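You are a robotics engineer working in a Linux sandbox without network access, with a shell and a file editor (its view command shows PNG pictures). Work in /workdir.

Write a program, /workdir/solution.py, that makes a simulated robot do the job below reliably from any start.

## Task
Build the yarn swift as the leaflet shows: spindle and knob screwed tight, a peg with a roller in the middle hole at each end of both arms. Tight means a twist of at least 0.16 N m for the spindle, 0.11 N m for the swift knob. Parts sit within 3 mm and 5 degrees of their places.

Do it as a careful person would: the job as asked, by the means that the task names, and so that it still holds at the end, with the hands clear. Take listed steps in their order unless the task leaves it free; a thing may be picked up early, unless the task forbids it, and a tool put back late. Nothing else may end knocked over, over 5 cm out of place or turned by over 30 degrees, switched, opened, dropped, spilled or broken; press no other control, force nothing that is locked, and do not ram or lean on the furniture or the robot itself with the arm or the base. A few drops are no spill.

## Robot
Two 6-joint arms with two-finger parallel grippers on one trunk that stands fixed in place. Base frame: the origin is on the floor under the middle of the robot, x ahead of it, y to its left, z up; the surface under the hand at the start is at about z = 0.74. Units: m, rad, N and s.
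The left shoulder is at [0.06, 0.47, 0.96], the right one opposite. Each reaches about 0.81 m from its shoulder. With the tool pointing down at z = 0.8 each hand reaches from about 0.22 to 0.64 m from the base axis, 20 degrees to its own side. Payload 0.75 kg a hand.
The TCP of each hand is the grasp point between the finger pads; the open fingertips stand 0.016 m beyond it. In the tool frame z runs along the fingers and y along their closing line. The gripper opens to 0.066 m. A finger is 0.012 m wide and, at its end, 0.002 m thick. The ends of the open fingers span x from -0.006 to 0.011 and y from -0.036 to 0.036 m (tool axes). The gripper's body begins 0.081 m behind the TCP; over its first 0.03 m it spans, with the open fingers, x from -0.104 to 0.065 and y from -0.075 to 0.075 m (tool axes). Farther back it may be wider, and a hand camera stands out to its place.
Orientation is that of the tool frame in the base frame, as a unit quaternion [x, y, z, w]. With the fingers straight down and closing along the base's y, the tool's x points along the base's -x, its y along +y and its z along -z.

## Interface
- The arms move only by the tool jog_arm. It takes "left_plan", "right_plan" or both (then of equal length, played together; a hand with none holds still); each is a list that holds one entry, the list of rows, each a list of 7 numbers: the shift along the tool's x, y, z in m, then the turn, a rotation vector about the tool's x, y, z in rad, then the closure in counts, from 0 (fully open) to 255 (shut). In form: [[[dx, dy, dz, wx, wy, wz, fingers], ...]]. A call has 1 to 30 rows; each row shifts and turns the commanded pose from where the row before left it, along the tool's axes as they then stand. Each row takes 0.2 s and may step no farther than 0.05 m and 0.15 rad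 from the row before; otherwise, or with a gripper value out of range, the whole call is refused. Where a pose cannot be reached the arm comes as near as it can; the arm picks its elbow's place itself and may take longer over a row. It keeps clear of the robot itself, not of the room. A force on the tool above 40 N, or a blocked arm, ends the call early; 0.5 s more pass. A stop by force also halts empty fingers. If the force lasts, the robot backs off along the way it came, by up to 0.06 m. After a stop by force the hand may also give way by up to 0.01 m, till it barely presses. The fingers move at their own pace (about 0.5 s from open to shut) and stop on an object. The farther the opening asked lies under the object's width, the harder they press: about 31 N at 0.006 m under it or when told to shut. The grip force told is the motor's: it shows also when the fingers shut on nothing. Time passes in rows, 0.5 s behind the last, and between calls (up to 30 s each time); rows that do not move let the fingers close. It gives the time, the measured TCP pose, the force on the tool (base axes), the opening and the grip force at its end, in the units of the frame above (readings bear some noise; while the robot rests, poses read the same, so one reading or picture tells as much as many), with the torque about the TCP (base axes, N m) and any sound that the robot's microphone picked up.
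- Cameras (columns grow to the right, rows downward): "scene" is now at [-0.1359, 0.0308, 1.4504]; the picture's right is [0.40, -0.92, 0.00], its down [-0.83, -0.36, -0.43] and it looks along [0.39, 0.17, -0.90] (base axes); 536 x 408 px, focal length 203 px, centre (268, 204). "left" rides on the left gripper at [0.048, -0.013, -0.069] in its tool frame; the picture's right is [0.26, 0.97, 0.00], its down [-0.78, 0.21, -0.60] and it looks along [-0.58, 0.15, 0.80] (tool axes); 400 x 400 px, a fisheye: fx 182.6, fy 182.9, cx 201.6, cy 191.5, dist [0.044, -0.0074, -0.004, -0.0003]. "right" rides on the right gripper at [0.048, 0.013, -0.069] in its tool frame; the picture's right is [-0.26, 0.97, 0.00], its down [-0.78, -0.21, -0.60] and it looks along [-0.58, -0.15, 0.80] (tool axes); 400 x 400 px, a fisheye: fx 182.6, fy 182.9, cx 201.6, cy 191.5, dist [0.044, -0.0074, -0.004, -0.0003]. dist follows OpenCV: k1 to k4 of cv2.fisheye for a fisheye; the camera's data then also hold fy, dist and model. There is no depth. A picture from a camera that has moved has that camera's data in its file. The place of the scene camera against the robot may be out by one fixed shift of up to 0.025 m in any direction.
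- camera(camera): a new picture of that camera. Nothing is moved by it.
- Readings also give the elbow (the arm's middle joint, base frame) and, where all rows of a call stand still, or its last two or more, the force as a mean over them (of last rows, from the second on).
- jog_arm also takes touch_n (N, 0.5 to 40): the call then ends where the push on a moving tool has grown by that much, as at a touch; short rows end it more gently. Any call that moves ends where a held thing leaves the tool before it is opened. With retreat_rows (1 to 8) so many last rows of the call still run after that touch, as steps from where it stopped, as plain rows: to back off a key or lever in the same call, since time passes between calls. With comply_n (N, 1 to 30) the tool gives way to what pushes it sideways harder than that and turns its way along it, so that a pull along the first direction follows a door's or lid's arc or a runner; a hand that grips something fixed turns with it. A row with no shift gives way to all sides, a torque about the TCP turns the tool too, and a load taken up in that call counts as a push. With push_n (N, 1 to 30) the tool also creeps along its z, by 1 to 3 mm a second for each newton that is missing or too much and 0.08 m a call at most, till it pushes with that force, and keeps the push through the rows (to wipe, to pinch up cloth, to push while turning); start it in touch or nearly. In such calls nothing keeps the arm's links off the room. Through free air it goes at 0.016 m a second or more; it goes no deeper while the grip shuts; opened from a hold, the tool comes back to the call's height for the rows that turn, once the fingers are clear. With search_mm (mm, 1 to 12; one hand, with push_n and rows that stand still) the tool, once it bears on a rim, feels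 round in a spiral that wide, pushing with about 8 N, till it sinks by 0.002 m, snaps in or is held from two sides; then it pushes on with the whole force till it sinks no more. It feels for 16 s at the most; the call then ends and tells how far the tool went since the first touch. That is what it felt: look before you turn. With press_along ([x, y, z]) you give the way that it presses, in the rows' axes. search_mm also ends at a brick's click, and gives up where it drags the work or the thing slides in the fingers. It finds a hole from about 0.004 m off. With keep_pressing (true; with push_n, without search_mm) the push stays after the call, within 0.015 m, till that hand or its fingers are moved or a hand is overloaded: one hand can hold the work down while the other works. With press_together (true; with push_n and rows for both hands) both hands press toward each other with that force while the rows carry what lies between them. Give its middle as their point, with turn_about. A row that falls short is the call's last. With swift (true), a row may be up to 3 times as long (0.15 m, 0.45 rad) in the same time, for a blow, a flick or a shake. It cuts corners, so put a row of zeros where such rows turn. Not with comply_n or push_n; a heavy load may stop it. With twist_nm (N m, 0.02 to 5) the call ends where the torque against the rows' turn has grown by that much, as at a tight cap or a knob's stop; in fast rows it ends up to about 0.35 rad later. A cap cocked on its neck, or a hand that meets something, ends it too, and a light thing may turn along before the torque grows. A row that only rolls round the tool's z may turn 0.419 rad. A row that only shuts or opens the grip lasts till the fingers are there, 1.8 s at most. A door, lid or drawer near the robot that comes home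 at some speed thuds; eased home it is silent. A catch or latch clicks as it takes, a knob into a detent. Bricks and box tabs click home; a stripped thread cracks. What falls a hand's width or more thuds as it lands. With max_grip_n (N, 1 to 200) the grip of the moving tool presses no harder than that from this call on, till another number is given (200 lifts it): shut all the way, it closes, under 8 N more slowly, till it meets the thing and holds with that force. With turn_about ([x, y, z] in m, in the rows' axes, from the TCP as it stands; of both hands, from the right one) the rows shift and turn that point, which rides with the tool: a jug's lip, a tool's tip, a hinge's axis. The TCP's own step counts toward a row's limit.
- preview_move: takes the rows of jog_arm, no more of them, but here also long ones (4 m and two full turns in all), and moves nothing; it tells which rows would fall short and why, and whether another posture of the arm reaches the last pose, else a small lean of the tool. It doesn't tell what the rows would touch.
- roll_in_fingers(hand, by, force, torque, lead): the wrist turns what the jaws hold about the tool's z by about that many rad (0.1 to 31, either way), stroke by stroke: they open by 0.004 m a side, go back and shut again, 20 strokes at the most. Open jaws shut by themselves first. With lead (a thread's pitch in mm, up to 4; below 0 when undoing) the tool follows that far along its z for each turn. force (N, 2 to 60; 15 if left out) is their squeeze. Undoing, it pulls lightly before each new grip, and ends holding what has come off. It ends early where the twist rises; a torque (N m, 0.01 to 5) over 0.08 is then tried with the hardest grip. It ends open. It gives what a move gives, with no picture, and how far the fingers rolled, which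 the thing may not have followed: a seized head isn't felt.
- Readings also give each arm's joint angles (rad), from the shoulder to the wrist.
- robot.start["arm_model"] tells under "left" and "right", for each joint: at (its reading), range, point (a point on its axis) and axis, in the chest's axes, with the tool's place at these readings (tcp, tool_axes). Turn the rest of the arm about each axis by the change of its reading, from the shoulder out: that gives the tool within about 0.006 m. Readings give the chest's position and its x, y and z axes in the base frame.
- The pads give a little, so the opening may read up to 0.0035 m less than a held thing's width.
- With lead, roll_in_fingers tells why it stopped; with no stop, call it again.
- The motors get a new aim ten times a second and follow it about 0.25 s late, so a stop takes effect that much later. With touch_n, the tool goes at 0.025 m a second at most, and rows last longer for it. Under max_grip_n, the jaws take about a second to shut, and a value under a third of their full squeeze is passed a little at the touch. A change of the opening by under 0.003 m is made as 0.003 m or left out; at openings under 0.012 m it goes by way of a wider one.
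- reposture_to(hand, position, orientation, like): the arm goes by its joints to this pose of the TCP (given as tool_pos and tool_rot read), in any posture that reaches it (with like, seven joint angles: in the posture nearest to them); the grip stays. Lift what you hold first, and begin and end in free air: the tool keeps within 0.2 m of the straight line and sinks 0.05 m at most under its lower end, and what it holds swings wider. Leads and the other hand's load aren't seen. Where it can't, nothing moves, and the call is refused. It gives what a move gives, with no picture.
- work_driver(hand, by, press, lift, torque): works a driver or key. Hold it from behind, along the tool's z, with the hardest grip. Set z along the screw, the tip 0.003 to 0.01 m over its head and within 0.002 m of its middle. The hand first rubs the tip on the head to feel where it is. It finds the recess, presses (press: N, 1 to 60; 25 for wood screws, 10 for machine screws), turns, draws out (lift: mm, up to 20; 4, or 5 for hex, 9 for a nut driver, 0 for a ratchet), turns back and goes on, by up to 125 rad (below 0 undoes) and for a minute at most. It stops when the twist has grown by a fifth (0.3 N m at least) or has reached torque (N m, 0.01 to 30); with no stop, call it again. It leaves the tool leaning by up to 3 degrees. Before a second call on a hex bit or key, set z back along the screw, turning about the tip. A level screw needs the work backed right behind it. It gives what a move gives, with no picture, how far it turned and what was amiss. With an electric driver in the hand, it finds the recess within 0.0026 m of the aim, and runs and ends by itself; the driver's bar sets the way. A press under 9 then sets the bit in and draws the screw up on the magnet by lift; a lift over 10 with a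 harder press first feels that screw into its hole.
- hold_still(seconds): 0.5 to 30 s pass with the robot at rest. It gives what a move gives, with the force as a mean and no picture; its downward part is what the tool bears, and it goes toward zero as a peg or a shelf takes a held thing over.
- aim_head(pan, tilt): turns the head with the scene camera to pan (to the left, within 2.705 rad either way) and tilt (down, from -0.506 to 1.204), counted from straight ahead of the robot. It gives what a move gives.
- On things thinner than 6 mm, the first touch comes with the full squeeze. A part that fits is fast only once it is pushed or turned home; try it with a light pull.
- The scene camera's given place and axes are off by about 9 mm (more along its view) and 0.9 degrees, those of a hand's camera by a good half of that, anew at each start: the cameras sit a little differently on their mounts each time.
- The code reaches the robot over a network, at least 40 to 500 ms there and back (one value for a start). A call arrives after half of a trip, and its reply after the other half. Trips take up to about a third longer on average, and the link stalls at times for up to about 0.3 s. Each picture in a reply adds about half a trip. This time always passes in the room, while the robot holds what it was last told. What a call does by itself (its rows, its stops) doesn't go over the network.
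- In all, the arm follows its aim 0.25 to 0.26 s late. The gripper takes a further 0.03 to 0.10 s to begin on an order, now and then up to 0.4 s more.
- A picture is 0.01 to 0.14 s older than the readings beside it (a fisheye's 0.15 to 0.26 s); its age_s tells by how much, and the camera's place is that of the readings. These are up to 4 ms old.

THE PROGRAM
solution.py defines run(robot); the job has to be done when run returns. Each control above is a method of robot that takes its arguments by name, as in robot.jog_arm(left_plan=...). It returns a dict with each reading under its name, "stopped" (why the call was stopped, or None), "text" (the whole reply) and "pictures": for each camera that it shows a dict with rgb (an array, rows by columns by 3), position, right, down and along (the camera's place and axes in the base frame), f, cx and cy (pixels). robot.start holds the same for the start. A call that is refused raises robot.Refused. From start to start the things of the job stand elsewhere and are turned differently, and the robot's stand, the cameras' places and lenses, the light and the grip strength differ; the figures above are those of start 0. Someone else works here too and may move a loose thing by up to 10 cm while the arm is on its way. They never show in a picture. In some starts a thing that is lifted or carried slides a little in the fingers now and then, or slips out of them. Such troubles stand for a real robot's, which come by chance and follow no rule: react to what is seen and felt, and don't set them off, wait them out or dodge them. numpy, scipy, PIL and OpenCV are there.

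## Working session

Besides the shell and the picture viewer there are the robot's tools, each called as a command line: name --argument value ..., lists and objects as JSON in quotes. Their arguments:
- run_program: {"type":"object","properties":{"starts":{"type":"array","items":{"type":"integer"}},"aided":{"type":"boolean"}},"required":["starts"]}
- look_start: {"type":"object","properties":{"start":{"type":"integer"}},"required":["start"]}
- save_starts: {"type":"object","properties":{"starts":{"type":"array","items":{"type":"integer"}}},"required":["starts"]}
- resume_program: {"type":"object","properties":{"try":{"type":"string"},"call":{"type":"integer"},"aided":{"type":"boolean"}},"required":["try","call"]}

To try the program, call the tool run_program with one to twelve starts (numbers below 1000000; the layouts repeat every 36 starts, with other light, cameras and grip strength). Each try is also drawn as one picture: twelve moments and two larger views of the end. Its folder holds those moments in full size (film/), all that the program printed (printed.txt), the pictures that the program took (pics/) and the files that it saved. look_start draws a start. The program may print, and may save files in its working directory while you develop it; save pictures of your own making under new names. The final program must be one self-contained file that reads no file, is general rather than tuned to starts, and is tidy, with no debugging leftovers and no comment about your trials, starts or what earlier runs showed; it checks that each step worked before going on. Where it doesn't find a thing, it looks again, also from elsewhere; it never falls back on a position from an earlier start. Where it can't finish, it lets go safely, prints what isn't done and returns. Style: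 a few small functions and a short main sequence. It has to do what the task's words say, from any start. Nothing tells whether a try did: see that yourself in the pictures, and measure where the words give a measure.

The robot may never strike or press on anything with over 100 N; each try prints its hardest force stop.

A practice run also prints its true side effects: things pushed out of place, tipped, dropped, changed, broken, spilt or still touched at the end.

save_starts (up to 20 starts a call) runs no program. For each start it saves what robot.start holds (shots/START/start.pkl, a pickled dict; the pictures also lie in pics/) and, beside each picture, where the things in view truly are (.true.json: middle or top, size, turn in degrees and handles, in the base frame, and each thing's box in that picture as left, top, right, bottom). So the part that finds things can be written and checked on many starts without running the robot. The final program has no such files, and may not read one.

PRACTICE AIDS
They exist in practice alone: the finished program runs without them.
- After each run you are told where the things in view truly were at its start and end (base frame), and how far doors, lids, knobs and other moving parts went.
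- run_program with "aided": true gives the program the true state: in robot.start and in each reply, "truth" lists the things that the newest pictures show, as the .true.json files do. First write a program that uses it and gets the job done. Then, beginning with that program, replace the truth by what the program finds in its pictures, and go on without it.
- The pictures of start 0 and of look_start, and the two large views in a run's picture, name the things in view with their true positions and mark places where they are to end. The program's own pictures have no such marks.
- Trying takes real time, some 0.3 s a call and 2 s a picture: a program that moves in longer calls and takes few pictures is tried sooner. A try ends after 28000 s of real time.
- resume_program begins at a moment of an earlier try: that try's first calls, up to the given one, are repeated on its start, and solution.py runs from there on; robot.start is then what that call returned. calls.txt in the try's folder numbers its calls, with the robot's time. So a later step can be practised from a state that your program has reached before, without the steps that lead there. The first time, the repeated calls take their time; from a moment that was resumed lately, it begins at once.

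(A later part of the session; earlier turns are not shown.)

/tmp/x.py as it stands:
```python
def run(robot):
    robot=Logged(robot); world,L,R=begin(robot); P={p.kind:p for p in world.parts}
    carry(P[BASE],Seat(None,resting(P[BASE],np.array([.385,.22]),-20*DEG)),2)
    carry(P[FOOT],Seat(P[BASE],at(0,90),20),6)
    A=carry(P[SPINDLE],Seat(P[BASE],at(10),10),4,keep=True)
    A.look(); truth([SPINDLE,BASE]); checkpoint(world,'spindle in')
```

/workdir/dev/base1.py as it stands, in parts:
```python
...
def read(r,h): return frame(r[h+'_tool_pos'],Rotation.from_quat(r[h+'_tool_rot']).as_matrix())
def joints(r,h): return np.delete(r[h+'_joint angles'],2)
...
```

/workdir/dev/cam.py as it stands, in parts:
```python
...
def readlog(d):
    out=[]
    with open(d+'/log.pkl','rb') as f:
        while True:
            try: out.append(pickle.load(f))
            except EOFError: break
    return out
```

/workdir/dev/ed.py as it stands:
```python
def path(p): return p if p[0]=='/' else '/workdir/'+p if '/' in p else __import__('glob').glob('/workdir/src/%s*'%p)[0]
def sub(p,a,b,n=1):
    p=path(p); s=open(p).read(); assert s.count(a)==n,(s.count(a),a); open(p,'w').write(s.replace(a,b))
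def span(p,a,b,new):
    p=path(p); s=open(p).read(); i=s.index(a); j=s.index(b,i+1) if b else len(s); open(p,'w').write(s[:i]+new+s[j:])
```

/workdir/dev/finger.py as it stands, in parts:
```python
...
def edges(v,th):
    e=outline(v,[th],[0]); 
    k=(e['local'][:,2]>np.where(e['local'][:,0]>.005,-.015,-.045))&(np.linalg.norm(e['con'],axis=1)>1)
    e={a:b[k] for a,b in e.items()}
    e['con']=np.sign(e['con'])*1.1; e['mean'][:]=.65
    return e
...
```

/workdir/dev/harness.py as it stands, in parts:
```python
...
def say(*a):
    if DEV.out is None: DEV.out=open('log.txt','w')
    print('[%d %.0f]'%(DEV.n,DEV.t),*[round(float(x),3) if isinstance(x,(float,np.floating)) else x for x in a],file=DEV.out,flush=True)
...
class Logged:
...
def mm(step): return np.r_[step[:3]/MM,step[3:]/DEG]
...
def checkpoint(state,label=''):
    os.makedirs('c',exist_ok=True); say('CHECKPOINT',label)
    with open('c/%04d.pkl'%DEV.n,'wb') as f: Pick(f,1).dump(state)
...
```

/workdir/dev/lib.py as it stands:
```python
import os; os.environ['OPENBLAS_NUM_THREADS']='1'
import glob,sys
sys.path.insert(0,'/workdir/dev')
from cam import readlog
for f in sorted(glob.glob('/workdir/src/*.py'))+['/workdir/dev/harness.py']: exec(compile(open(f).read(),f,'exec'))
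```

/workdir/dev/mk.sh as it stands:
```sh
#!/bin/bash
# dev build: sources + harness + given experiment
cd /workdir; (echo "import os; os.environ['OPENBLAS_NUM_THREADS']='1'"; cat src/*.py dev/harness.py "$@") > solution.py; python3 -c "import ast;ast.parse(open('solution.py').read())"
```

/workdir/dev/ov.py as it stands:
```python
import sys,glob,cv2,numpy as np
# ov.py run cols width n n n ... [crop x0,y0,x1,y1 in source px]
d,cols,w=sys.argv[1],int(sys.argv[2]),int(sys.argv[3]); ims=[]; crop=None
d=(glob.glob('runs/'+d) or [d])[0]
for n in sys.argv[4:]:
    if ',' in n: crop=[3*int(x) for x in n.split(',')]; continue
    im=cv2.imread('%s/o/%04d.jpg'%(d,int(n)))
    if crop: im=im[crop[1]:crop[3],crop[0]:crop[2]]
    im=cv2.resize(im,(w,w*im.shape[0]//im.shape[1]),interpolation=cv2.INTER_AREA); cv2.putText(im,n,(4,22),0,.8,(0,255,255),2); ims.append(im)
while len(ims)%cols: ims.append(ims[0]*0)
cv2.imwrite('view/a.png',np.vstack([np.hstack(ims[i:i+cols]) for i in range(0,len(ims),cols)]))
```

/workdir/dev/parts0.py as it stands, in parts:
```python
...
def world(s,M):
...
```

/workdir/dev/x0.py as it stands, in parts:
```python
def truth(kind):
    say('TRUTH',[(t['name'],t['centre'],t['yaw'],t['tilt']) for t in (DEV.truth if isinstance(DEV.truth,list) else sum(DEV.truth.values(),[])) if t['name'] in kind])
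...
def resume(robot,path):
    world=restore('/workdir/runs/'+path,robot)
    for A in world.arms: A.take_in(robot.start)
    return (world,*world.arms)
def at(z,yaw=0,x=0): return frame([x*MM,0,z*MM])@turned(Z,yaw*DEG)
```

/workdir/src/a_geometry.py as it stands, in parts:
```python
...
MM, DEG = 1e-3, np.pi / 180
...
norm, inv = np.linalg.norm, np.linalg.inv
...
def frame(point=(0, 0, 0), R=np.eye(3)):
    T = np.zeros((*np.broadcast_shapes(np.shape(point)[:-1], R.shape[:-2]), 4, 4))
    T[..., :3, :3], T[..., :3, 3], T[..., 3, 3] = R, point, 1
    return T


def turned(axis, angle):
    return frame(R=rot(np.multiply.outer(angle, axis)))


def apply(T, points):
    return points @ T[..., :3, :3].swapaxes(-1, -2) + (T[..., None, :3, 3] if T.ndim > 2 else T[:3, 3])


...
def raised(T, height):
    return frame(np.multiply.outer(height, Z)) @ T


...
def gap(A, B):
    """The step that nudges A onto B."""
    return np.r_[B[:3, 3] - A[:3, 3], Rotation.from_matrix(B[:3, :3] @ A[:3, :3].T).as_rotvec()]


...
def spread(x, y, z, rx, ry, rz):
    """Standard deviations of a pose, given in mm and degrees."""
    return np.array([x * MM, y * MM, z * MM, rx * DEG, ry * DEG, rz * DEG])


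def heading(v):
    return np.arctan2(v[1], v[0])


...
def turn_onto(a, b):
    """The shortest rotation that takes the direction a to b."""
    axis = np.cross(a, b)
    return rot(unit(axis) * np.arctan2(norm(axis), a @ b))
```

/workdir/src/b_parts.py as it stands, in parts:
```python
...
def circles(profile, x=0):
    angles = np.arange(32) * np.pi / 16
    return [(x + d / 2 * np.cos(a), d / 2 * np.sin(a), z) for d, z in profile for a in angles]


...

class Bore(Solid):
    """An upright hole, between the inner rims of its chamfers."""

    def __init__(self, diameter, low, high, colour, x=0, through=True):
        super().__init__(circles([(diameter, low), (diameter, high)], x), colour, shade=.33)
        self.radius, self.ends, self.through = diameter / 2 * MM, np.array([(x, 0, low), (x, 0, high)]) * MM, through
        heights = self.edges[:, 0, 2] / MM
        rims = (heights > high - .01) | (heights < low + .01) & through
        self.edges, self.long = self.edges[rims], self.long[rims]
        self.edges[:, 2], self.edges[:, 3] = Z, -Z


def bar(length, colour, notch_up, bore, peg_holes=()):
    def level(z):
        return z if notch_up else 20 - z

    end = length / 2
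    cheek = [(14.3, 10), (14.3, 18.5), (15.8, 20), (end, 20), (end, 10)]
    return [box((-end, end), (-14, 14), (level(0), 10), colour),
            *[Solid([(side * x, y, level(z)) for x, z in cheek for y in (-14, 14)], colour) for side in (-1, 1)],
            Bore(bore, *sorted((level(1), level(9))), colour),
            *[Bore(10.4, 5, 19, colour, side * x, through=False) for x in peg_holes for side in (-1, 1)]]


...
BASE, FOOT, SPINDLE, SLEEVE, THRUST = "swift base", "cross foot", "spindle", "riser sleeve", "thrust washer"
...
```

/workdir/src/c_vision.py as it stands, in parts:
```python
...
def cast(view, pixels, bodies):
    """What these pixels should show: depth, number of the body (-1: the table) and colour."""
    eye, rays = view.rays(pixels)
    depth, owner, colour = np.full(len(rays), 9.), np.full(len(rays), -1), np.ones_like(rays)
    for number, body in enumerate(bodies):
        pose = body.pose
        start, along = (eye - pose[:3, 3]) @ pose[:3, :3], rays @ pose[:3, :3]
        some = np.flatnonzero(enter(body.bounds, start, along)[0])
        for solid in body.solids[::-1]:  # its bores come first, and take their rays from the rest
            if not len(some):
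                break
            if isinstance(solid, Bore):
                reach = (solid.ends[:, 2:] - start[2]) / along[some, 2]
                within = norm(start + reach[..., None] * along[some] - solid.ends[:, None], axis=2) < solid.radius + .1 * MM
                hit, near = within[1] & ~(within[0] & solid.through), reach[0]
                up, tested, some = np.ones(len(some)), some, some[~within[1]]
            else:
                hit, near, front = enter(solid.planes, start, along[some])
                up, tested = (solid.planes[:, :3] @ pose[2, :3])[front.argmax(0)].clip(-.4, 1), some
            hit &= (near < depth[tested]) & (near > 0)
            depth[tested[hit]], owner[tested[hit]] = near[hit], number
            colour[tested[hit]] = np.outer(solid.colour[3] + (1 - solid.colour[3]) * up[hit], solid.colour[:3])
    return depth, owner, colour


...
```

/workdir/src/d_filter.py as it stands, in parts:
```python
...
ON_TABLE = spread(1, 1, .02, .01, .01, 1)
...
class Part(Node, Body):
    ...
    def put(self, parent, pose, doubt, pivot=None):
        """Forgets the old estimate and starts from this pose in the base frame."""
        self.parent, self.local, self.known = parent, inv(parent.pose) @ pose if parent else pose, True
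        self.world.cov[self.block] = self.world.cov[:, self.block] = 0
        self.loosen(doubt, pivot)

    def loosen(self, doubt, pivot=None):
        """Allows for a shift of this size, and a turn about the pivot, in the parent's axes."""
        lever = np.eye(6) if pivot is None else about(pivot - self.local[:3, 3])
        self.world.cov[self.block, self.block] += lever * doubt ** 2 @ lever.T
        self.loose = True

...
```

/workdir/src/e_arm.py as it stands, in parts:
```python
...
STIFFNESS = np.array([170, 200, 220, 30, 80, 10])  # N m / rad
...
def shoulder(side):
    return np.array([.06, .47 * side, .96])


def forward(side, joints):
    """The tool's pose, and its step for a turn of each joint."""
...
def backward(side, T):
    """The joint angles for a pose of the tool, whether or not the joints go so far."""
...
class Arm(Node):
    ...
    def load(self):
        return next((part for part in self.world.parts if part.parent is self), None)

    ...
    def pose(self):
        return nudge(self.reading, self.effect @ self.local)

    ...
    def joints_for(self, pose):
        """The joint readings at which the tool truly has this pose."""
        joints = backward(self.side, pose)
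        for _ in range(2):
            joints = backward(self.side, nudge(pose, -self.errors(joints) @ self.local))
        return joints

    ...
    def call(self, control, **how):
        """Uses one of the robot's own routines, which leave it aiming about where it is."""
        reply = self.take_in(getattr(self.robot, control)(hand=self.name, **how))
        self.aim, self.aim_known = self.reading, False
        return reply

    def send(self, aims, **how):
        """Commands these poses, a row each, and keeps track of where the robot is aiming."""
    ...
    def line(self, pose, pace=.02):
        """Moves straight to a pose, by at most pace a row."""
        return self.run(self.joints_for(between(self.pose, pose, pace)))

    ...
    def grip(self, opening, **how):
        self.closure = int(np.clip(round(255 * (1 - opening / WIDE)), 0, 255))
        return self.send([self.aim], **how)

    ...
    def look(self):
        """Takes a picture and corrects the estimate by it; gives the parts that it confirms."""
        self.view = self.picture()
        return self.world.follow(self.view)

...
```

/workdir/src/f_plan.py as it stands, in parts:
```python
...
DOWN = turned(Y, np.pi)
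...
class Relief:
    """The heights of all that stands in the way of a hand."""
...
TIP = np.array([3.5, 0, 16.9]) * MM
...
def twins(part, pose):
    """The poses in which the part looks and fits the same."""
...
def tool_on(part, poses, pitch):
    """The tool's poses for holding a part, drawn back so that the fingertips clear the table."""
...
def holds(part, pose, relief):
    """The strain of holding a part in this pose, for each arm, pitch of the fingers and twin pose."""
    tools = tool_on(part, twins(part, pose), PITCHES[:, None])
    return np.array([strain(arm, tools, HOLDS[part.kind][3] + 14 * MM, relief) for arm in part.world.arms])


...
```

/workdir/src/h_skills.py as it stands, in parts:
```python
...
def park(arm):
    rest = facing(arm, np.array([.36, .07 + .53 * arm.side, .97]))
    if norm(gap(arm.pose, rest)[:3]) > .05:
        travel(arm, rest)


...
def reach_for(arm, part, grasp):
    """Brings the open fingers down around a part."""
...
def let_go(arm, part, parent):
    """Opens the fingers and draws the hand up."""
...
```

View /workdir/view/a.png

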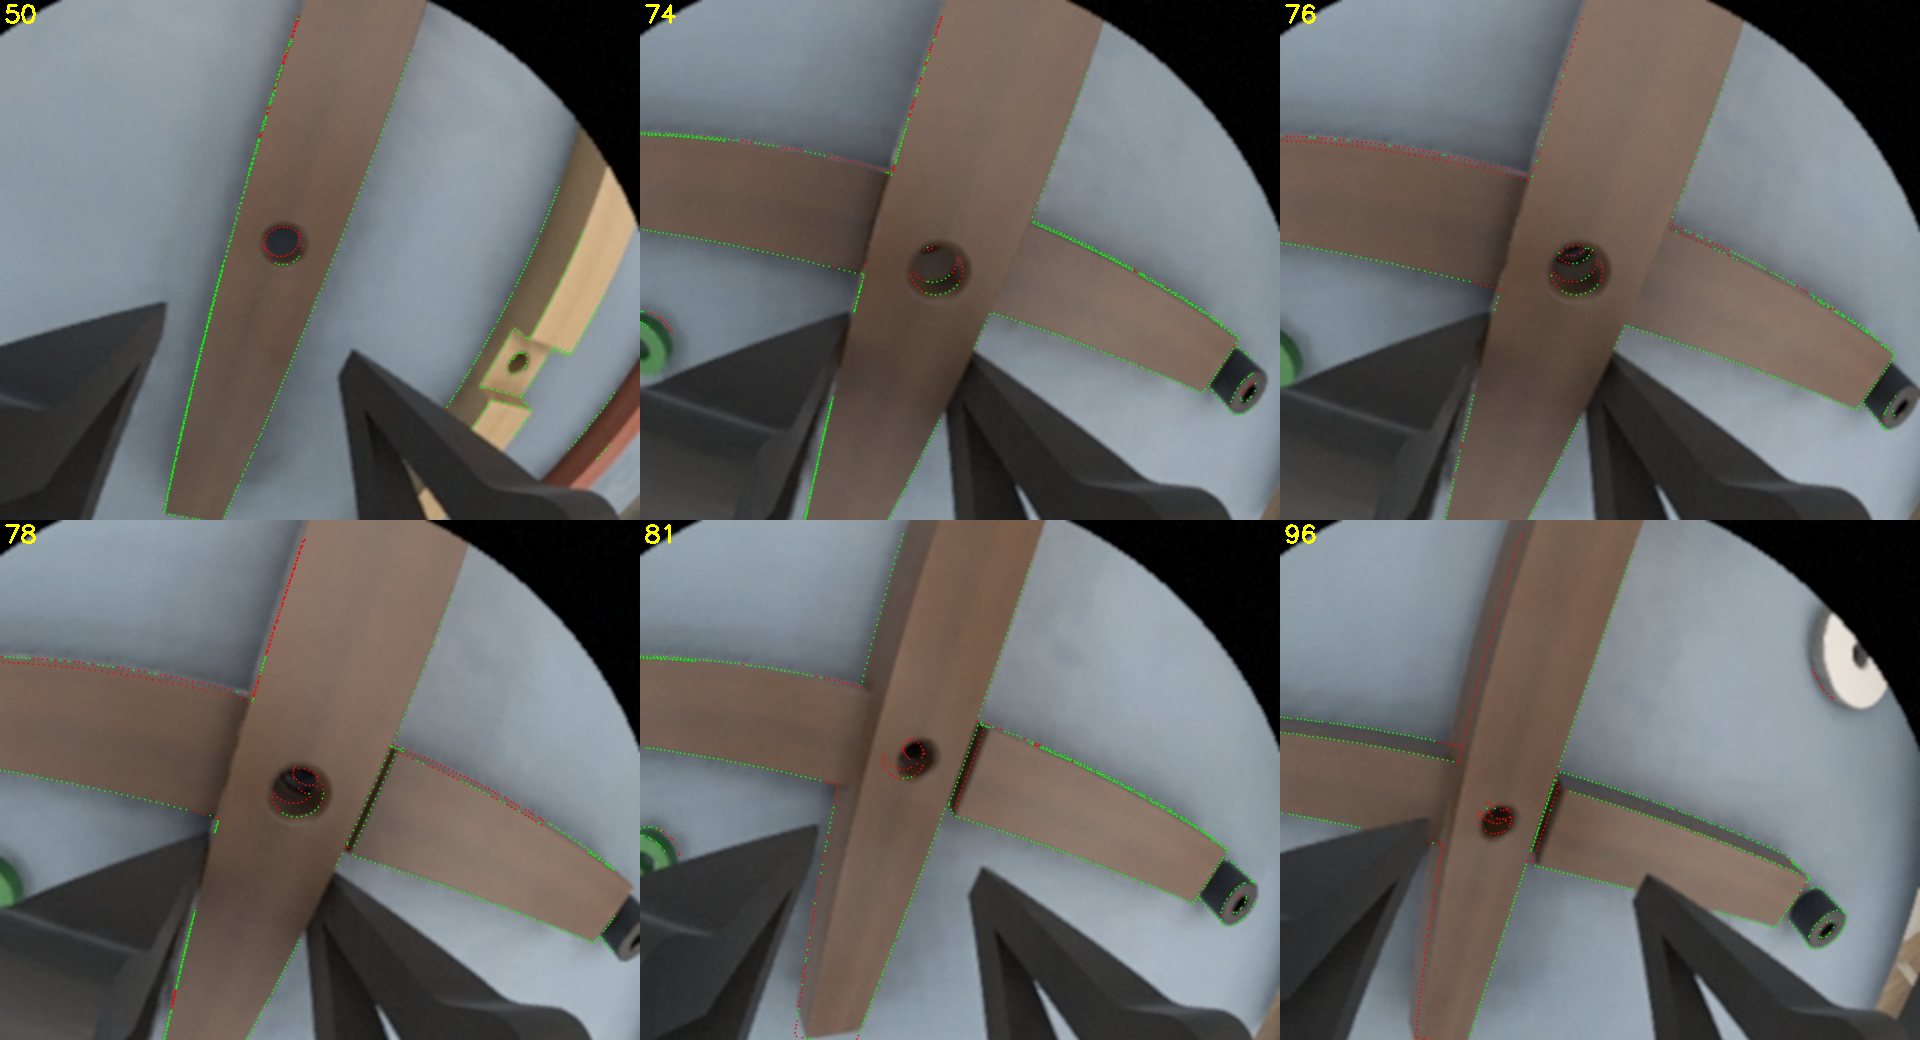

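```bash
cd /workdir; sed -i "s#^d=(glob#import os; os.path.exists('view/a.png') and os.remove('view/a.png')\nd=(glob#" dev/ov.py; python3 dev/ov.py '013*' 2 800 20 24
```

```text
(no output)
```

View /workdir/view/a.png

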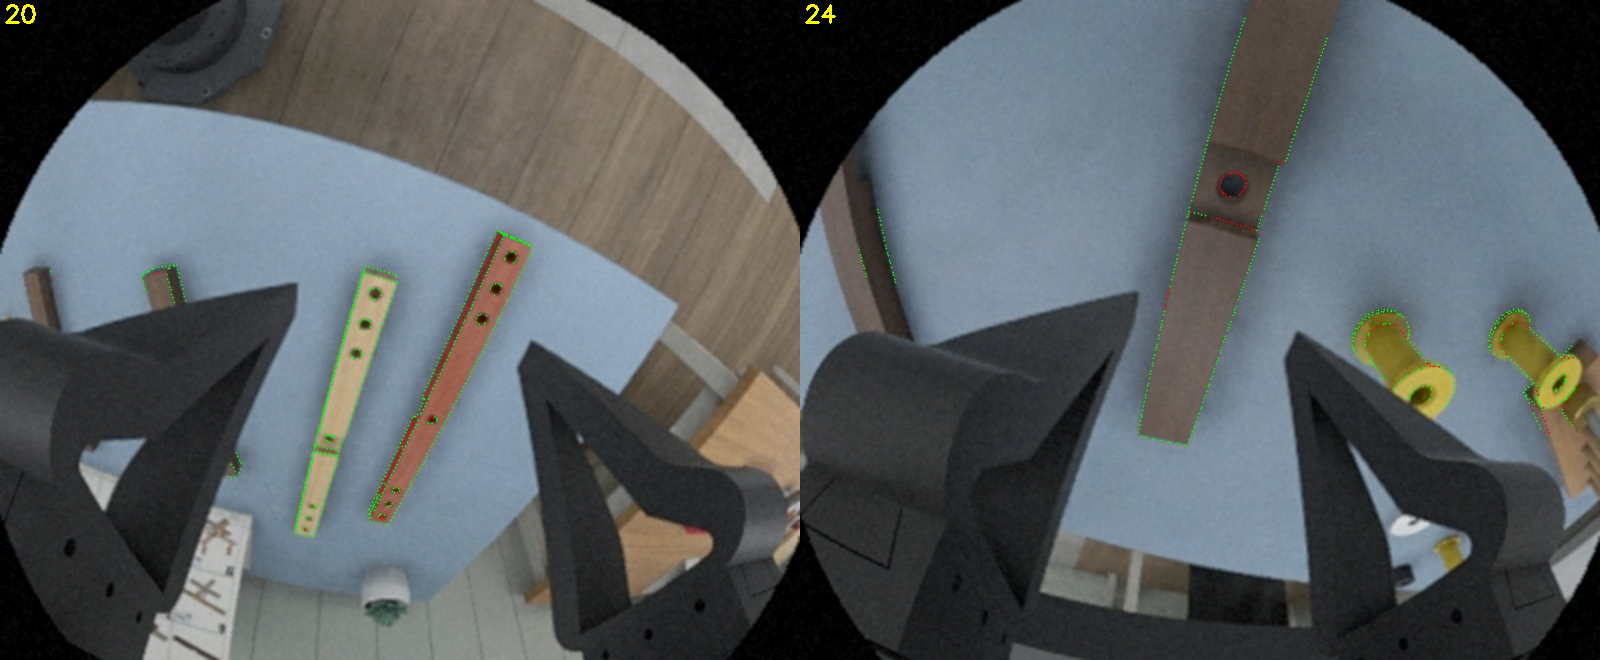

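```bash
cd /workdir; cat > /tmp/a.py <<'E'
exec(open('/workdir/dev/lib.py').read())
ims=[]
def get(d,ns):
    L=readlog('/workdir/runs/'+d); L=[l for l in L if l[0]=='camera']
    for n in ns:
        _,kw,r=L[n]; c=kw['camera']; im=r['pictures'][c]['rgb']
        if im.ndim<3: im=cv2.imdecode(im,1)
        ims.append(im[:,:,::-1]); print(d,len(L),c,r[c+'_tool_pos'])
get('013_start7',[3,7,8]); get('007_start2',[0,6,9]); 
for s in (7,2): ims.append(cv2.imread(glob.glob('/workdir/shots/%d/pics/*scene.png'%s)[0])[:400,68:468] if glob.glob('/workdir/shots/%d/pics/*scene.png'%s) else pickle.load(open('/workdir/shots/%d/start.pkl'%s,'rb'))['pictures']['scene']['rgb'][:400,68:468,::-1])
cv2.imwrite('/workdir/view/a.png',np.vstack([np.hstack(ims[:4]),np.hstack(ims[4:])]))
E
python3 /tmp/a.py
```

```text
Traceback (most recent call last):
  File "/tmp/a.py", line 9, in <module>
    get('013_start7',[3,7,8]); get('007_start2',[0,6,9]);
    ~~~^^^^^^^^^^^^^^^^^^^^^^
  File "/tmp/a.py", line 8, in get
    ims.append(im[:,:,::-1]); print(d,len(L),c,r[c+'_tool_pos'])
                                               ~^^^^^^^^^^^^^^^
KeyError: 'right_tool_pos'
```

View /workdir/view/a.png

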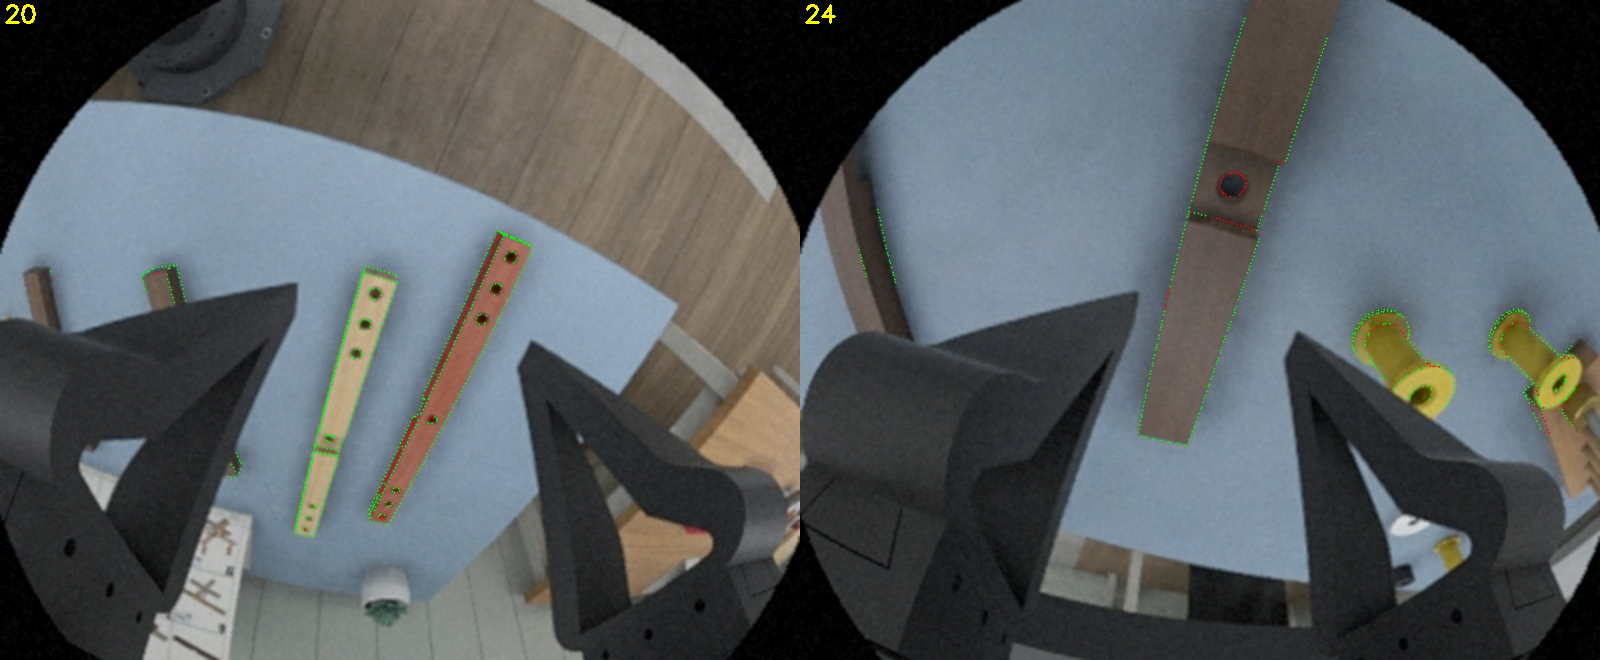

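```bash
cd /workdir; echo "os.path.exists('/workdir/view/a.png') and os.remove('/workdir/view/a.png')" >> dev/lib.py; sed -i "s/r\[c+'_tool_pos'\]/r['pictures'][c]['position']/" /tmp/a.py; python3 /tmp/a.py
```

```text
013_start7 9 right [ 0.3 -0.4  1. ]
013_start7 9 left [0.3 0.6 1. ]
013_start7 9 left [0.6 0.2 0.9]
007_start2 37 left [0.3 0.4 1. ]
007_start2 37 left [0.4 0.4 1. ]
007_start2 37 left [0.3 0.5 1. ]
```

View /workdir/view/a.png

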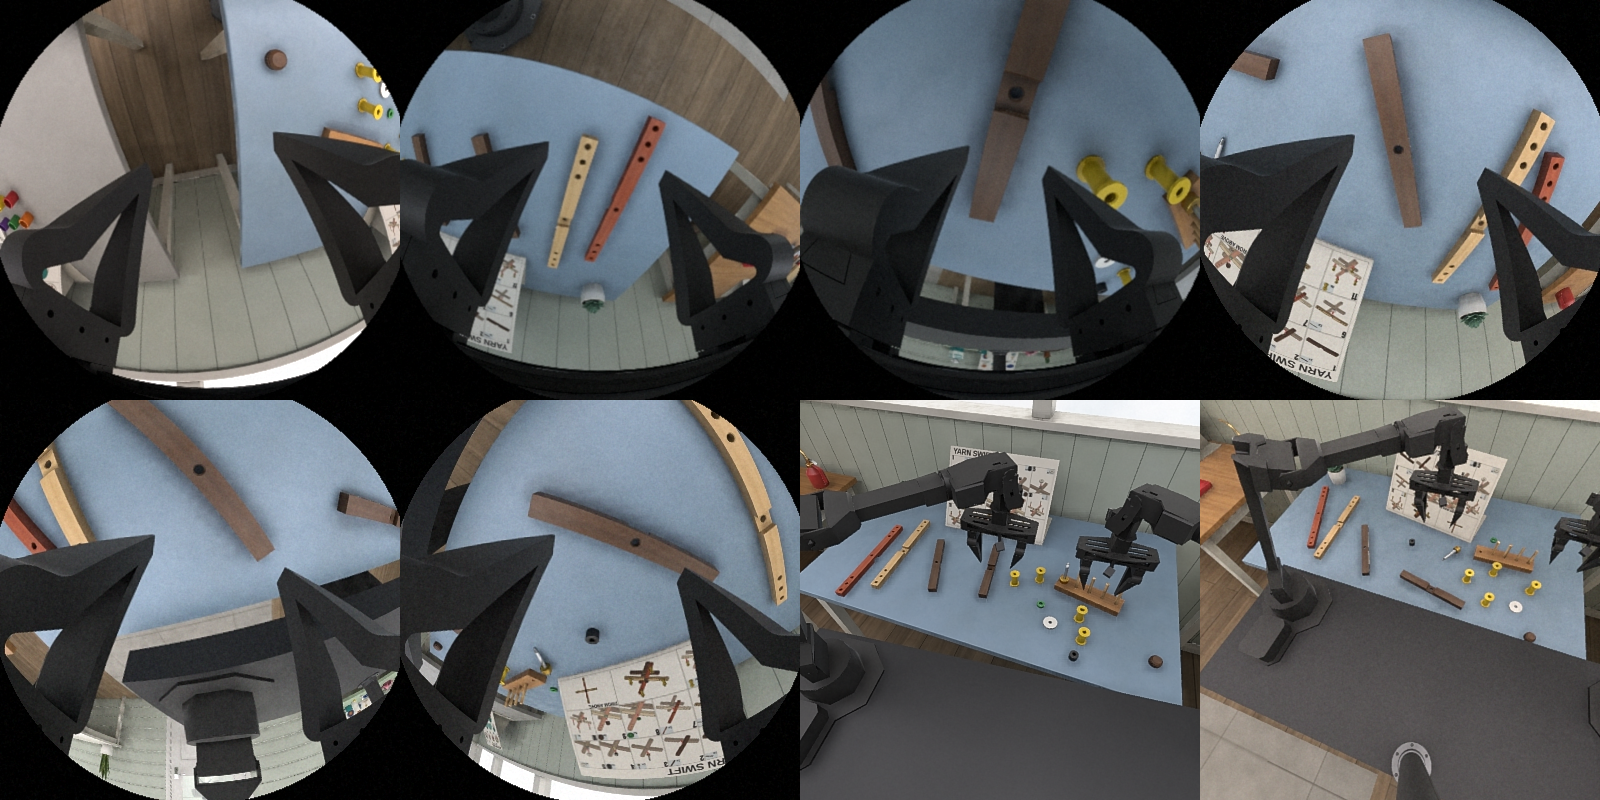

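```bash
cd /workdir; python3 - <<'E'
import sys; sys.path.insert(0,'/workdir/dev')
from ed import *
span('b','class Bore','def bar(','''class Bore(Solid):
    """A dark upright hole, from the inner rim of its chamfer down."""

    def __init__(self, diameter, low, high, colour, x=0):
        super().__init__(circles([(diameter, low), (diameter, high)], x), colour, shade=.33)
        self.radius, self.ends = diameter / 2 * MM, np.array([(x, 0, low), (x, 0, high)]) * MM
        rim = self.edges[:, 0, 2] / MM > high - .01
        self.edges, self.long = self.edges[rim], self.long[rim]
        self.edges[:, 2], self.edges[:, 3] = Z, -Z


''')
sub('b',', side * x, through=False)',', side * x)')
span('c','                within = norm(start','            else:','''                hit = norm(start + reach[1, :, None] * along[some] - solid.ends[1], axis=1) < solid.radius + .1 * MM
                hit &= along[some, 2] < 0
                near, up, tested, some = reach[0], np.ones(len(some)), some, some[~hit]
''')
sub('h','[.36, .07 + .53 * arm.side, .97]','[.38, .12 + .48 * arm.side, .97]')
E
dev/mk.sh dev/x0.py /tmp/x.py
```

```text
(no output)
```

run_program --starts '[7]' --aided true

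```text
start 7: the program ran to its end; ended at 157 s after 92 calls; force stops 0; side effects: swift spindle is still touched; picture: runs/014_start7/film.png
truly, at the start (base frame, m): swift base middle [0.579, 0.231, 0.75], turned -177.0 degrees; cross foot middle [0.561, 0.431, 0.75], turned -166.0 degrees; riser sleeve middle [0.294, -0.087, 0.75], turned 81.0 degrees; thrust washer middle [0.396, -0.009, 0.744], turned 87.0 degrees; pale arm middle [0.601, 0.584, 0.75], turned -5.0 degrees; red arm middle [0.543, 0.684, 0.75], turned -5.0 degrees; top washer middle [0.462, 0.03, 0.744], turned -128.0 degrees; wooden peg middle [0.549, -0.075, 0.786], turned -109.0 degrees; yarn roller middle [0.536, 0.133, 0.765], turned -127.0 degrees; wooden peg middle [0.533, -0.117, 0.786], turned -109.0 degrees; yarn roller middle [0.571, 0.05, 0.765], turned -63.0 degrees; wooden peg middle [0.518, -0.16, 0.786], turned -109.0 degrees; yarn roller middle [0.433, -0.096, 0.765], turned -88.0 degrees; wooden peg middle [0.503, -0.202, 0.786], turned -109.0 degrees; yarn roller middle [0.355, -0.106, 0.765], turned -64.0 degrees; spindle middle [0.564, -0.033, 0.796], turned -109.0 degrees
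truly, at the end (base frame, m): swift base middle [0.385, 0.224, 0.75], turned -20.0 degrees; cross foot middle [0.385, 0.224, 0.75], turned 70.0 degrees; riser sleeve middle [0.294, -0.087, 0.75], turned 81.0 degrees; thrust washer middle [0.396, -0.009, 0.744], turned 87.0 degrees; pale arm middle [0.601, 0.584, 0.75], turned -5.0 degrees; red arm middle [0.543, 0.684, 0.75], turned -5.0 degrees; top washer middle [0.462, 0.03, 0.744], turned -128.0 degrees; wooden peg middle [0.546, -0.072, 0.786], turned -108.0 degrees; yarn roller middle [0.536, 0.133, 0.765], turned -127.0 degrees; wooden peg middle [0.533, -0.114, 0.786], turned -108.0 degrees; yarn roller middle [0.571, 0.05, 0.765], turned -63.0 degrees; wooden peg middle [0.519, -0.157, 0.786], turned -108.0 degrees; yarn roller middle [0.433, -0.096, 0.765], turned -88.0 degrees; wooden peg middle [0.505, -0.2, 0.786], turned -108.0 degrees; yarn roller middle [0.355, -0.106, 0.765], turned -64.0 degrees; spindle middle [0.386, 0.223, 0.801], turned -65.0 degrees
```

```bash
cd /workdir; dev/lg 14 7
```

```text
[20 24] route swift base 0.212 stop 0 left pitch 0.0
[25 39] approach [-0.4  0.1 -1.2 -0.2 -0.1 -0.1]
[26 42] approach [-0.  -0.6  0.3 -0.2 -0.1 -0. ]
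[28 44] at grasp [ 2.1  0.6 -0.8]
[29 46] at grasp [ 1.9  0.9 -1.9]
[30 47] at grasp [ 1.4  1.2 -1.9]
[31 48] at grasp [ 1.4  0.8 -3.1]
[32 50] GRIP swift base 27.0
[34 52] TRUTH [('swift base', [0.575, 0.234, 0.776], -177.0, 1)]
[36 59] LINE UP [-1.3  1.8 34.5  0.5  0.7 -0.1]
[37 62] approach [ 0.1 -1.9  0.3  0.1 -0.   0. ]
[38 62] LINE UP [ 0.1 -2.1 12.2  0.1  0.1  0.2]
[38 62] TRUTH [('swift base', [0.385, 0.218, 0.761], -20.0, 0)]
[38 62] CHECKPOINT lined up swift base
[39 65] sink 0 2.825 [-0.7  1.4  2.8  0.1  0.2  0.2] [-0.1  1.1  0.7]
[40 66] sink 0 0.361 [-0.4  1.7  0.3  0.3  0.2  0.1] [-4.1  1.8  2.6]
[41 67] pushed 0.35 [-0.4  1.6  0.3  0.2  0.3 -0. ] [-1.7  2.5  6. ]
[41 67] SUNK True
[45 71] PLACED swift base [-0.5  1.9  1.1  0.2  0.6 -0. ]
[45 71] TRUTH [('swift base', [0.385, 0.222, 0.75], -20.0, 0)]
[45 71] CHECKPOINT done swift base
[45 71] route cross foot 0.814 stop 0 left pitch 10.0
[49 80] approach [-2.8  1.8 -2.3  0.1  0.6 -0.1]
[50 83] approach [ 1.4 -0.2  1.6 -0.  -0.2 -0. ]
[52 86] at grasp [0.4 0.3 0.2]
[53 87] GRIP cross foot 27.0
[55 90] TRUTH [('cross foot', [0.561, 0.43, 0.778], -166.0, 0)]
[57 96] LINE UP [-1.7  0.2 54.7  0.1  0.4  0.3]
[58 100] approach [ 0.8 -2.5  1.3 -0.7 -0.5  0.2]
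[59 100] LINE UP [ 1.2 -3.2 32.6 -0.7 -0.3  0.3]
[60 103] approach [ 0.7 -0.5  0.2  0.   0.4 -0.1]
[61 103] LINE UP [ 0.6 -0.3 24.2  0.1  0.3 -0.1]
[61 103] TRUTH [('swift base', [0.385, 0.222, 0.75], -20.0, 0), ('cross foot', [0.386, 0.221, 0.775], 70.0, 1)]
[61 103] CHECKPOINT lined up cross foot
[62 105] sink 0 15.55 [ 0.4  1.5 15.5  0.7  0.3  0.2] [ 0.6 -0.2  0.9]
[63 107] sink 0 6.949 [0.6 1.2 6.9 0.5 0.2 0.1] [-0.5 -0.4  0.4]
[64 108] sink 0 -0.115 [ 0.9  0.8 -0.2  0.4  0.2  0.2] [-0.4  0.1  2.8]
[65 110] pushed -0.157 [ 0.9  0.9 -0.2  0.5 -0.2  0.2] [ 0.1 -0.5  8.2]
[65 110] SUNK True
[69 114] PLACED cross foot [-0.5  0.7  0.5  0.3 -0.5  0.1]
[69 114] TRUTH [('swift base', [0.385, 0.222, 0.75], -20.0, 0), ('cross foot', [0.385, 0.222, 0.75], 70.0, 0)]
[69 114] CHECKPOINT done cross foot
[69 114] route spindle 2.691 stop 0 left pitch 35.0
[73 125] approach [-1.9  2.6 -4.9  0.8  0.5  0.2]
[74 128] approach [ 1.1 -0.  -0.9  0.1 -0.1  0.2]
[76 131] at grasp [-1.9  0.9  1. ]
[77 132] at grasp [ 0.2  1.  -0.2]
[78 134] GRIP spindle 26.7
[80 136] TRUTH [('spindle', [0.561, -0.029, 0.812], -110.0, 2)]
[82 141] LINE UP [ 0.8 -3.3 42.5 -0.4 -0.5  0.2]
[83 144] approach [ 1.7 -3.5  2.4 -0.9 -0.3  0. ]
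[84 144] LINE UP [ 1.7 -4.  23.8 -0.7 -0.3  0. ]
[85 148] approach [ 0.5 -0.5 -0.6 -0.   0.2 -0.1]
[86 148] LINE UP [ 0.8 -0.7 13.6 -0.  -0.1  0. ]
[87 151] approach [ 0.3 -0.   0.7  0.1  0.1 -0. ]
[88 151] LINE UP [ 0.6  0.  14.3  0.1 -0.6  0. ]
[88 151] TRUTH [('swift base', [0.385, 0.222, 0.75], -20.0, 0), ('spindle', [0.386, 0.222, 0.816], -66.0, 2)]
[88 151] CHECKPOINT lined up spindle
[89 153] sink 0 5.596 [ 0.2  1.6  5.5  0.2 -0.2  0.2] [-1.2  0.7  1. ]
[90 154] sink 0 -1.325 [-0.2  2.4 -1.3  0.5  0.   0.3] [-2.   2.   1.1]
[91 156] pushed -1.201 [ 0.3  1.  -1.2 -0.  -0.   0.5] [-0.1  0.1  0.2]
[91 156] SUNK True
[92 156] TRUTH [('swift base', [0.385, 0.224, 0.75], -20.0, 0), ('spindle', [0.386, 0.223, 0.801], -65.0, 3)]
[92 156] CHECKPOINT spindle in
```

```bash
cd /workdir; tail -3 runs/014_start7/calls.txt | cut -c1-200; cat > /tmp/x.py <<'E'
def run(robot):
    robot=Logged(robot); world,L,R=resume(robot,'014_start7/c/0092.pkl'); P={p.kind:p for p in world.parts}; S=P[SPINDLE]
    T=L.pose
    for d in (2,4,6,8):
        L.line(raised(T,-d*MM)); say(d,mm(gap(T,L.pose)),L.force); truth([SPINDLE])
    let_go(L,S,P[BASE]); S.loosen(spread(0,0,1,3,3,0)); L.look(); truth([SPINDLE,BASE]); say(mm(gap(np.eye(4),S.local)))
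    c=holds(S,S.pose,Relief(world,[S]))[0,0]; say(c)
    up=frame(S.pose[:3,3],turn_onto(S.pose[:3,2],Z)@S.pose[:3,:3])
    G=inv(S.pose)@tool_on(S,twins(S,S.pose)[c.argmin()],0.)
    reach_for(L,S,G); truth([SPINDLE,BASE]); checkpoint(world,'around')
    for i in range(5):
        r=L.call('roll_in_fingers',by=12,lead=1.25,torque=.25); say(r['text']); L.look(); truth([SPINDLE,BASE]); say(L.pose[:3,3]*1000,L.joints,L.opening*1000)
        if i==0: checkpoint(world)
E
dev/mk.sh dev/x0.py /tmp/x.py
```

```text
90 154.5 s jog_arm
91 156.0 s jog_arm
92 156.4 s camera
```

resume_program --try "014_start7" --call 92 --aided true

```text
start 7: the program ran to its end; ended at 577 s after 29 calls; force stops 0; side effects: none; picture: runs/015_start7/film.png
truly, at the start (base frame, m): swift base middle [0.579, 0.231, 0.75], turned -177.0 degrees; cross foot middle [0.561, 0.431, 0.75], turned -166.0 degrees; riser sleeve middle [0.294, -0.087, 0.75], turned 81.0 degrees; thrust washer middle [0.396, -0.009, 0.744], turned 87.0 degrees; pale arm middle [0.601, 0.584, 0.75], turned -5.0 degrees; red arm middle [0.543, 0.684, 0.75], turned -5.0 degrees; top washer middle [0.462, 0.03, 0.744], turned -128.0 degrees; wooden peg middle [0.549, -0.075, 0.786], turned -109.0 degrees; yarn roller middle [0.536, 0.133, 0.765], turned -127.0 degrees; wooden peg middle [0.533, -0.117, 0.786], turned -109.0 degrees; yarn roller middle [0.571, 0.05, 0.765], turned -63.0 degrees; wooden peg middle [0.518, -0.16, 0.786], turned -109.0 degrees; yarn roller middle [0.433, -0.096, 0.765], turned -88.0 degrees; wooden peg middle [0.503, -0.202, 0.786], turned -109.0 degrees; yarn roller middle [0.355, -0.106, 0.765], turned -64.0 degrees; spindle middle [0.564, -0.033, 0.796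], turned -109.0 degrees
truly, at the end (base frame, m): swift base middle [0.37, 0.215, 0.75], turned 52.0 degrees; cross foot middle [0.37, 0.215, 0.75], turned 143.0 degrees; riser sleeve middle [0.294, -0.087, 0.75], turned 81.0 degrees; thrust washer middle [0.396, -0.009, 0.744], turned 87.0 degrees; pale arm middle [0.601, 0.584, 0.75], turned -5.0 degrees; red arm middle [0.543, 0.684, 0.75], turned -5.0 degrees; top washer middle [0.462, 0.03, 0.744], turned -128.0 degrees; wooden peg middle [0.546, -0.072, 0.786], turned -108.0 degrees; yarn roller middle [0.536, 0.133, 0.765], turned -127.0 degrees; wooden peg middle [0.533, -0.114, 0.786], turned -108.0 degrees; yarn roller middle [0.571, 0.05, 0.765], turned -63.0 degrees; wooden peg middle [0.519, -0.157, 0.786], turned -108.0 degrees; yarn roller middle [0.433, -0.096, 0.765], turned -88.0 degrees; wooden peg middle [0.505, -0.2, 0.786], turned -108.0 degrees; yarn roller middle [0.355, -0.106, 0.765], turned -64.0 degrees; spindle middle [0.37, 0.215, 0.794], turned 18.0 degrees
```

```bash
cd /workdir; ls runs | tail -2; W=420 dev/lg 15 7 'SEEN\|^right\|^chest\|^head\|^left_elb\|^left_joint\|^left_tool'
```

```text
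014_start7
015_start7
[93 158] 2 [ 0.1 -0.6 -1.7 -0.  -0.  -0. ] [-2.8  2.7  2.7]
[93 158] TRUTH [('spindle', [0.385, 0.223, 0.799], -66.0, 0)]
[94 159] 4 [ 0.2 -0.6 -1.8 -0.  -0.   0.1] [-3.4  0.8  4.6]
[94 159] TRUTH [('spindle', [0.385, 0.223, 0.799], -66.0, 0)]
[95 160] 6 [ 1.1 -0.7 -2.1 -0.3 -0.5  0.5] [-5.3  2.7 10.1]
[95 160] TRUTH [('spindle', [0.386, 0.223, 0.799], -66.0, 0)]
[96 161] 8 [ 1.1 -0.7 -2.4 -0.4 -0.7  0.4] [-6.7  2.7 14.9]
[96 161] TRUTH [('spindle', [0.386, 0.223, 0.799], -66.0, 0)]
[100 165] TRUTH [('swift base', [0.386, 0.223, 0.75], -20.0, 0), ('spindle', [0.386, 0.223, 0.799], -65.0, 0)]
[100 165] [  1.6  -0.8   6.7   0.2  -3.7 -43.9]
[100 165] [   0.     0.     0.     0.     0.     0.     0.     0.1    0.1    0.1    0.1    0.2    0.2 1000.  1000.     1.1    0.2    0.2    0.1    0.1    0.1    0.1    0.     0. ]
[105 180] approach [-0.8 -0.6  1.2  0.2  0.2  0. ]
[106 182] approach [-0.3  0.2 -0.5 -0.3 -0.1 -0.2]
[108 186] at grasp [-2.1 -1.2 -1.7]
[109 187] at grasp [-1.2 -0.5 -1.3]
[110 188] at grasp [-1.   0.1 -1.2]
[111 189] at grasp [-1.5  0.4 -1.1]
[111 189] TRUTH [('swift base', [0.386, 0.223, 0.75], -20.0, 0), ('spindle', [0.386, 0.223, 0.799], -65.0, 0)]
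[111 189] CHECKPOINT around
[112 262] CALL roll_in_fingers {'hand': 'left', 'by': 12, 'lead': 1.25, 'torque': 0.25} None fingers rolled: 8.901 | strokes: 5
[112 262] t: 261.8
left_contact_force: [1.5, -1.6, -0.8]
left_mean force: [3.12, -1.49, 0.09]
left_ft_torque: [-0.03, -0.02, 0.01]
left_grip_width: 0.0658
left_finger_force: 0.0
fingers rolled: 8.901
strokes: 5
[113 262] TRUTH [('swift base', [0.391, 0.214, 0.75], 179.0, 0), ('spindle', [0.391, 0.214, 0.798], 103.0, 0)]
[113 262] [385.4 211.  779.5] [ 0.7  0.5  1.9  0.1  0.7 -2.5] 65.8
[113 262] CHECKPOINT 
[114 353] CALL roll_in_fingers {'hand': 'left', 'by': 12, 'lead': 1.25, 'torque': 0.25} None fingers rolled: 8.343 | strokes: 5
[114 353] t: 353.1
left_contact_force: [0.9, -0.9, -0.1]
left_mean force: [1.6, -1.07, 0.91]
left_ft_torque: [0.04, 0.05, 0.04]
left_grip_width: 0.0658
left_finger_force: 0.0
fingers rolled: 8.343
strokes: 5
[115 353] TRUTH [('swift base', [0.378, 0.21, 0.75], 125.0, 0), ('spindle', [0.378, 0.21, 0.796], -41.0, 0)]
[115 353] [374.1 210.3 776.6] [ 0.7  0.5  1.9  0.   0.7 -2.5] 65.8
[116 435] CALL roll_in_fingers {'hand': 'left', 'by': 12, 'lead': 1.25, 'torque': 0.25} None fingers rolled: 9.599 | strokes: 4
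[116 435] t: 434.8
left_contact_force: [1.4, -0.7, 0.8]
left_mean force: [1.38, -0.85, 0.43]
left_ft_torque: [0.0, -0.03, 0.06]
left_grip_width: 0.0661
left_finger_force: 0.1
fingers rolled: 9.599
strokes: 4
[117 435] TRUTH [('swift base', [0.377, 0.208, 0.75], 75.0, 0), ('spindle', [0.377, 0.208, 0.794], 137.0, 0)]
[117 435] [374.9 212.9 777.9] [ 0.7  0.5  1.9  0.   0.7 -2.6] 66.1
[118 480] CALL roll_in_fingers {'hand': 'left', 'by': 12, 'lead': 1.25, 'torque': 0.25} the grip shut on nothing fingers rolled: 2.234 | strokes: 2
[118 480] t: 480.0
left_contact_force: [-0.2, -0.7, 0.6]
left_mean force: [0.32, -0.47, 0.09]
left_ft_torque: [0.08, 0.01, 0.0]
left_grip_width: 0.0
left_finger_force: 31.1
fingers rolled: 2.234
strokes: 2
stopped: the grip shut on nothing
[119 480] TRUTH [('swift base', [0.372, 0.186, 0.75], 57.0, 0), ('spindle', [0.372, 0.186, 0.794], 28.0, 0)]
[119 480] [375.  205.7 780.8] [ 0.7  0.5  1.9  0.   0.7 -1. ] 0.0
[120 576] CALL roll_in_fingers {'hand': 'left', 'by': 12, 'lead': 1.25, 'torque': 0.25} the twist at the wrist rose to the torque asked for fingers rolled: 2.339 | strokes: 5
[120 576] t: 576.1
left_contact_force: [-0.9, 1.1, 0.1]
left_mean force: [-0.77, 0.72, -0.01]
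left_ft_torque: [-0.02, -0.06, -0.02]
left_grip_width: 0.0658
left_finger_force: 0.1
fingers rolled: 2.339
strokes: 5
stopped: the twist at the wrist rose to the torque asked for
[121 576] TRUTH [('swift base', [0.37, 0.215, 0.75], 52.0, 0), ('spindle', [0.37, 0.215, 0.794], 18.0, 0)]
[121 576] [373.5 191.3 785.9] [0.7 0.5 1.9 0.  0.7 2.4] 65.8
```

```bash
cd /workdir; sed -n '1p;92,94p;$p' runs/015_start7/calls.txt; cat > /tmp/x.py <<'E'
def twist(A,**kw):
    r=A.robot.hold_still(seconds=.5); return r[A.name+'_ft_torque'][2]
def run(robot):
    robot=Logged(robot); world,L,R=resume(robot,'015_start7/c/0111.pkl'); P={p.kind:p for p in world.parts}; S=P[SPINDLE]
    S.put(P[BASE],P[BASE].pose@at(7),spread(.1,.1,.5,.1,.1,0))
    def tool(q5,x=2.5):
        p=apply(S.pose,.02*Z); T=frame(p)@turned(Z,heading(p-shoulder(1))+np.asarray(q5))@DOWN@frame([-x*MM,0,-TIP[2]]); return T
    def show(l,r): say(l,'q5',L.joints[5],'lag',backward(1,L.aim)[5]-L.joints[5],'T',np.array(r['left_ft_torque'])*100,'F',L.force,'w',L.opening*1000,r['left_finger_force'],'z',L.pose[2,3]*1000); truth([SPINDLE,BASE])
    say(backward(1,tool(1.)))
    def roll(a,b,step,push=0,**how):
        way=L.joints_for(tool(np.linspace(a,b,int(abs(a-b)/step)+2)))
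        bent=forward(1,L.joints)[1][2]*push/STIFFNESS
        try: return L.send(list(forward(1,way+L.sag+L.lead*[0,1,1,0,1,0]-bent)[0]),**how)
        except Trouble as e: return robot.hold_still(seconds=.5)|{'stopped':True}
    for i in range(8):
        L.grip(.044); roll(L.joints[5],2.6,.14); P[BASE].loosen(ON_TABLE); S.loosen(spread(0,0,1,0,0,0)); L.look(); say('S',mm(gap(np.eye(4),S.local)),mm(gap(tool(2.6),L.pose)))
        show('grip',L.grip(0,max_grip_n=12))
        r=roll(2.6,-2.6,.14,5,twist_nm=.12); show('stroke',r)
        if r['stopped']: break
    checkpoint(world,'seated')
    show('hard',L.grip(0,max_grip_n=200)); q=backward(1,L.pose)[5]
    for d in (.02,.04,.06,.08,.1,.13,.16,.2,.25,.3):
        show(d,roll(q-d+.01,q-d,.1,12))
    L.grip(.05); L.line(raised(L.pose,.09)); L.look(); truth([SPINDLE,BASE])
E
dev/mk.sh dev/x0.py /tmp/x.py
```

```text
1 0.9 s reposture_to
92 156.4 s camera
93 157.7 s jog_arm
94 158.8 s jog_arm
121 576.6 s camera
```

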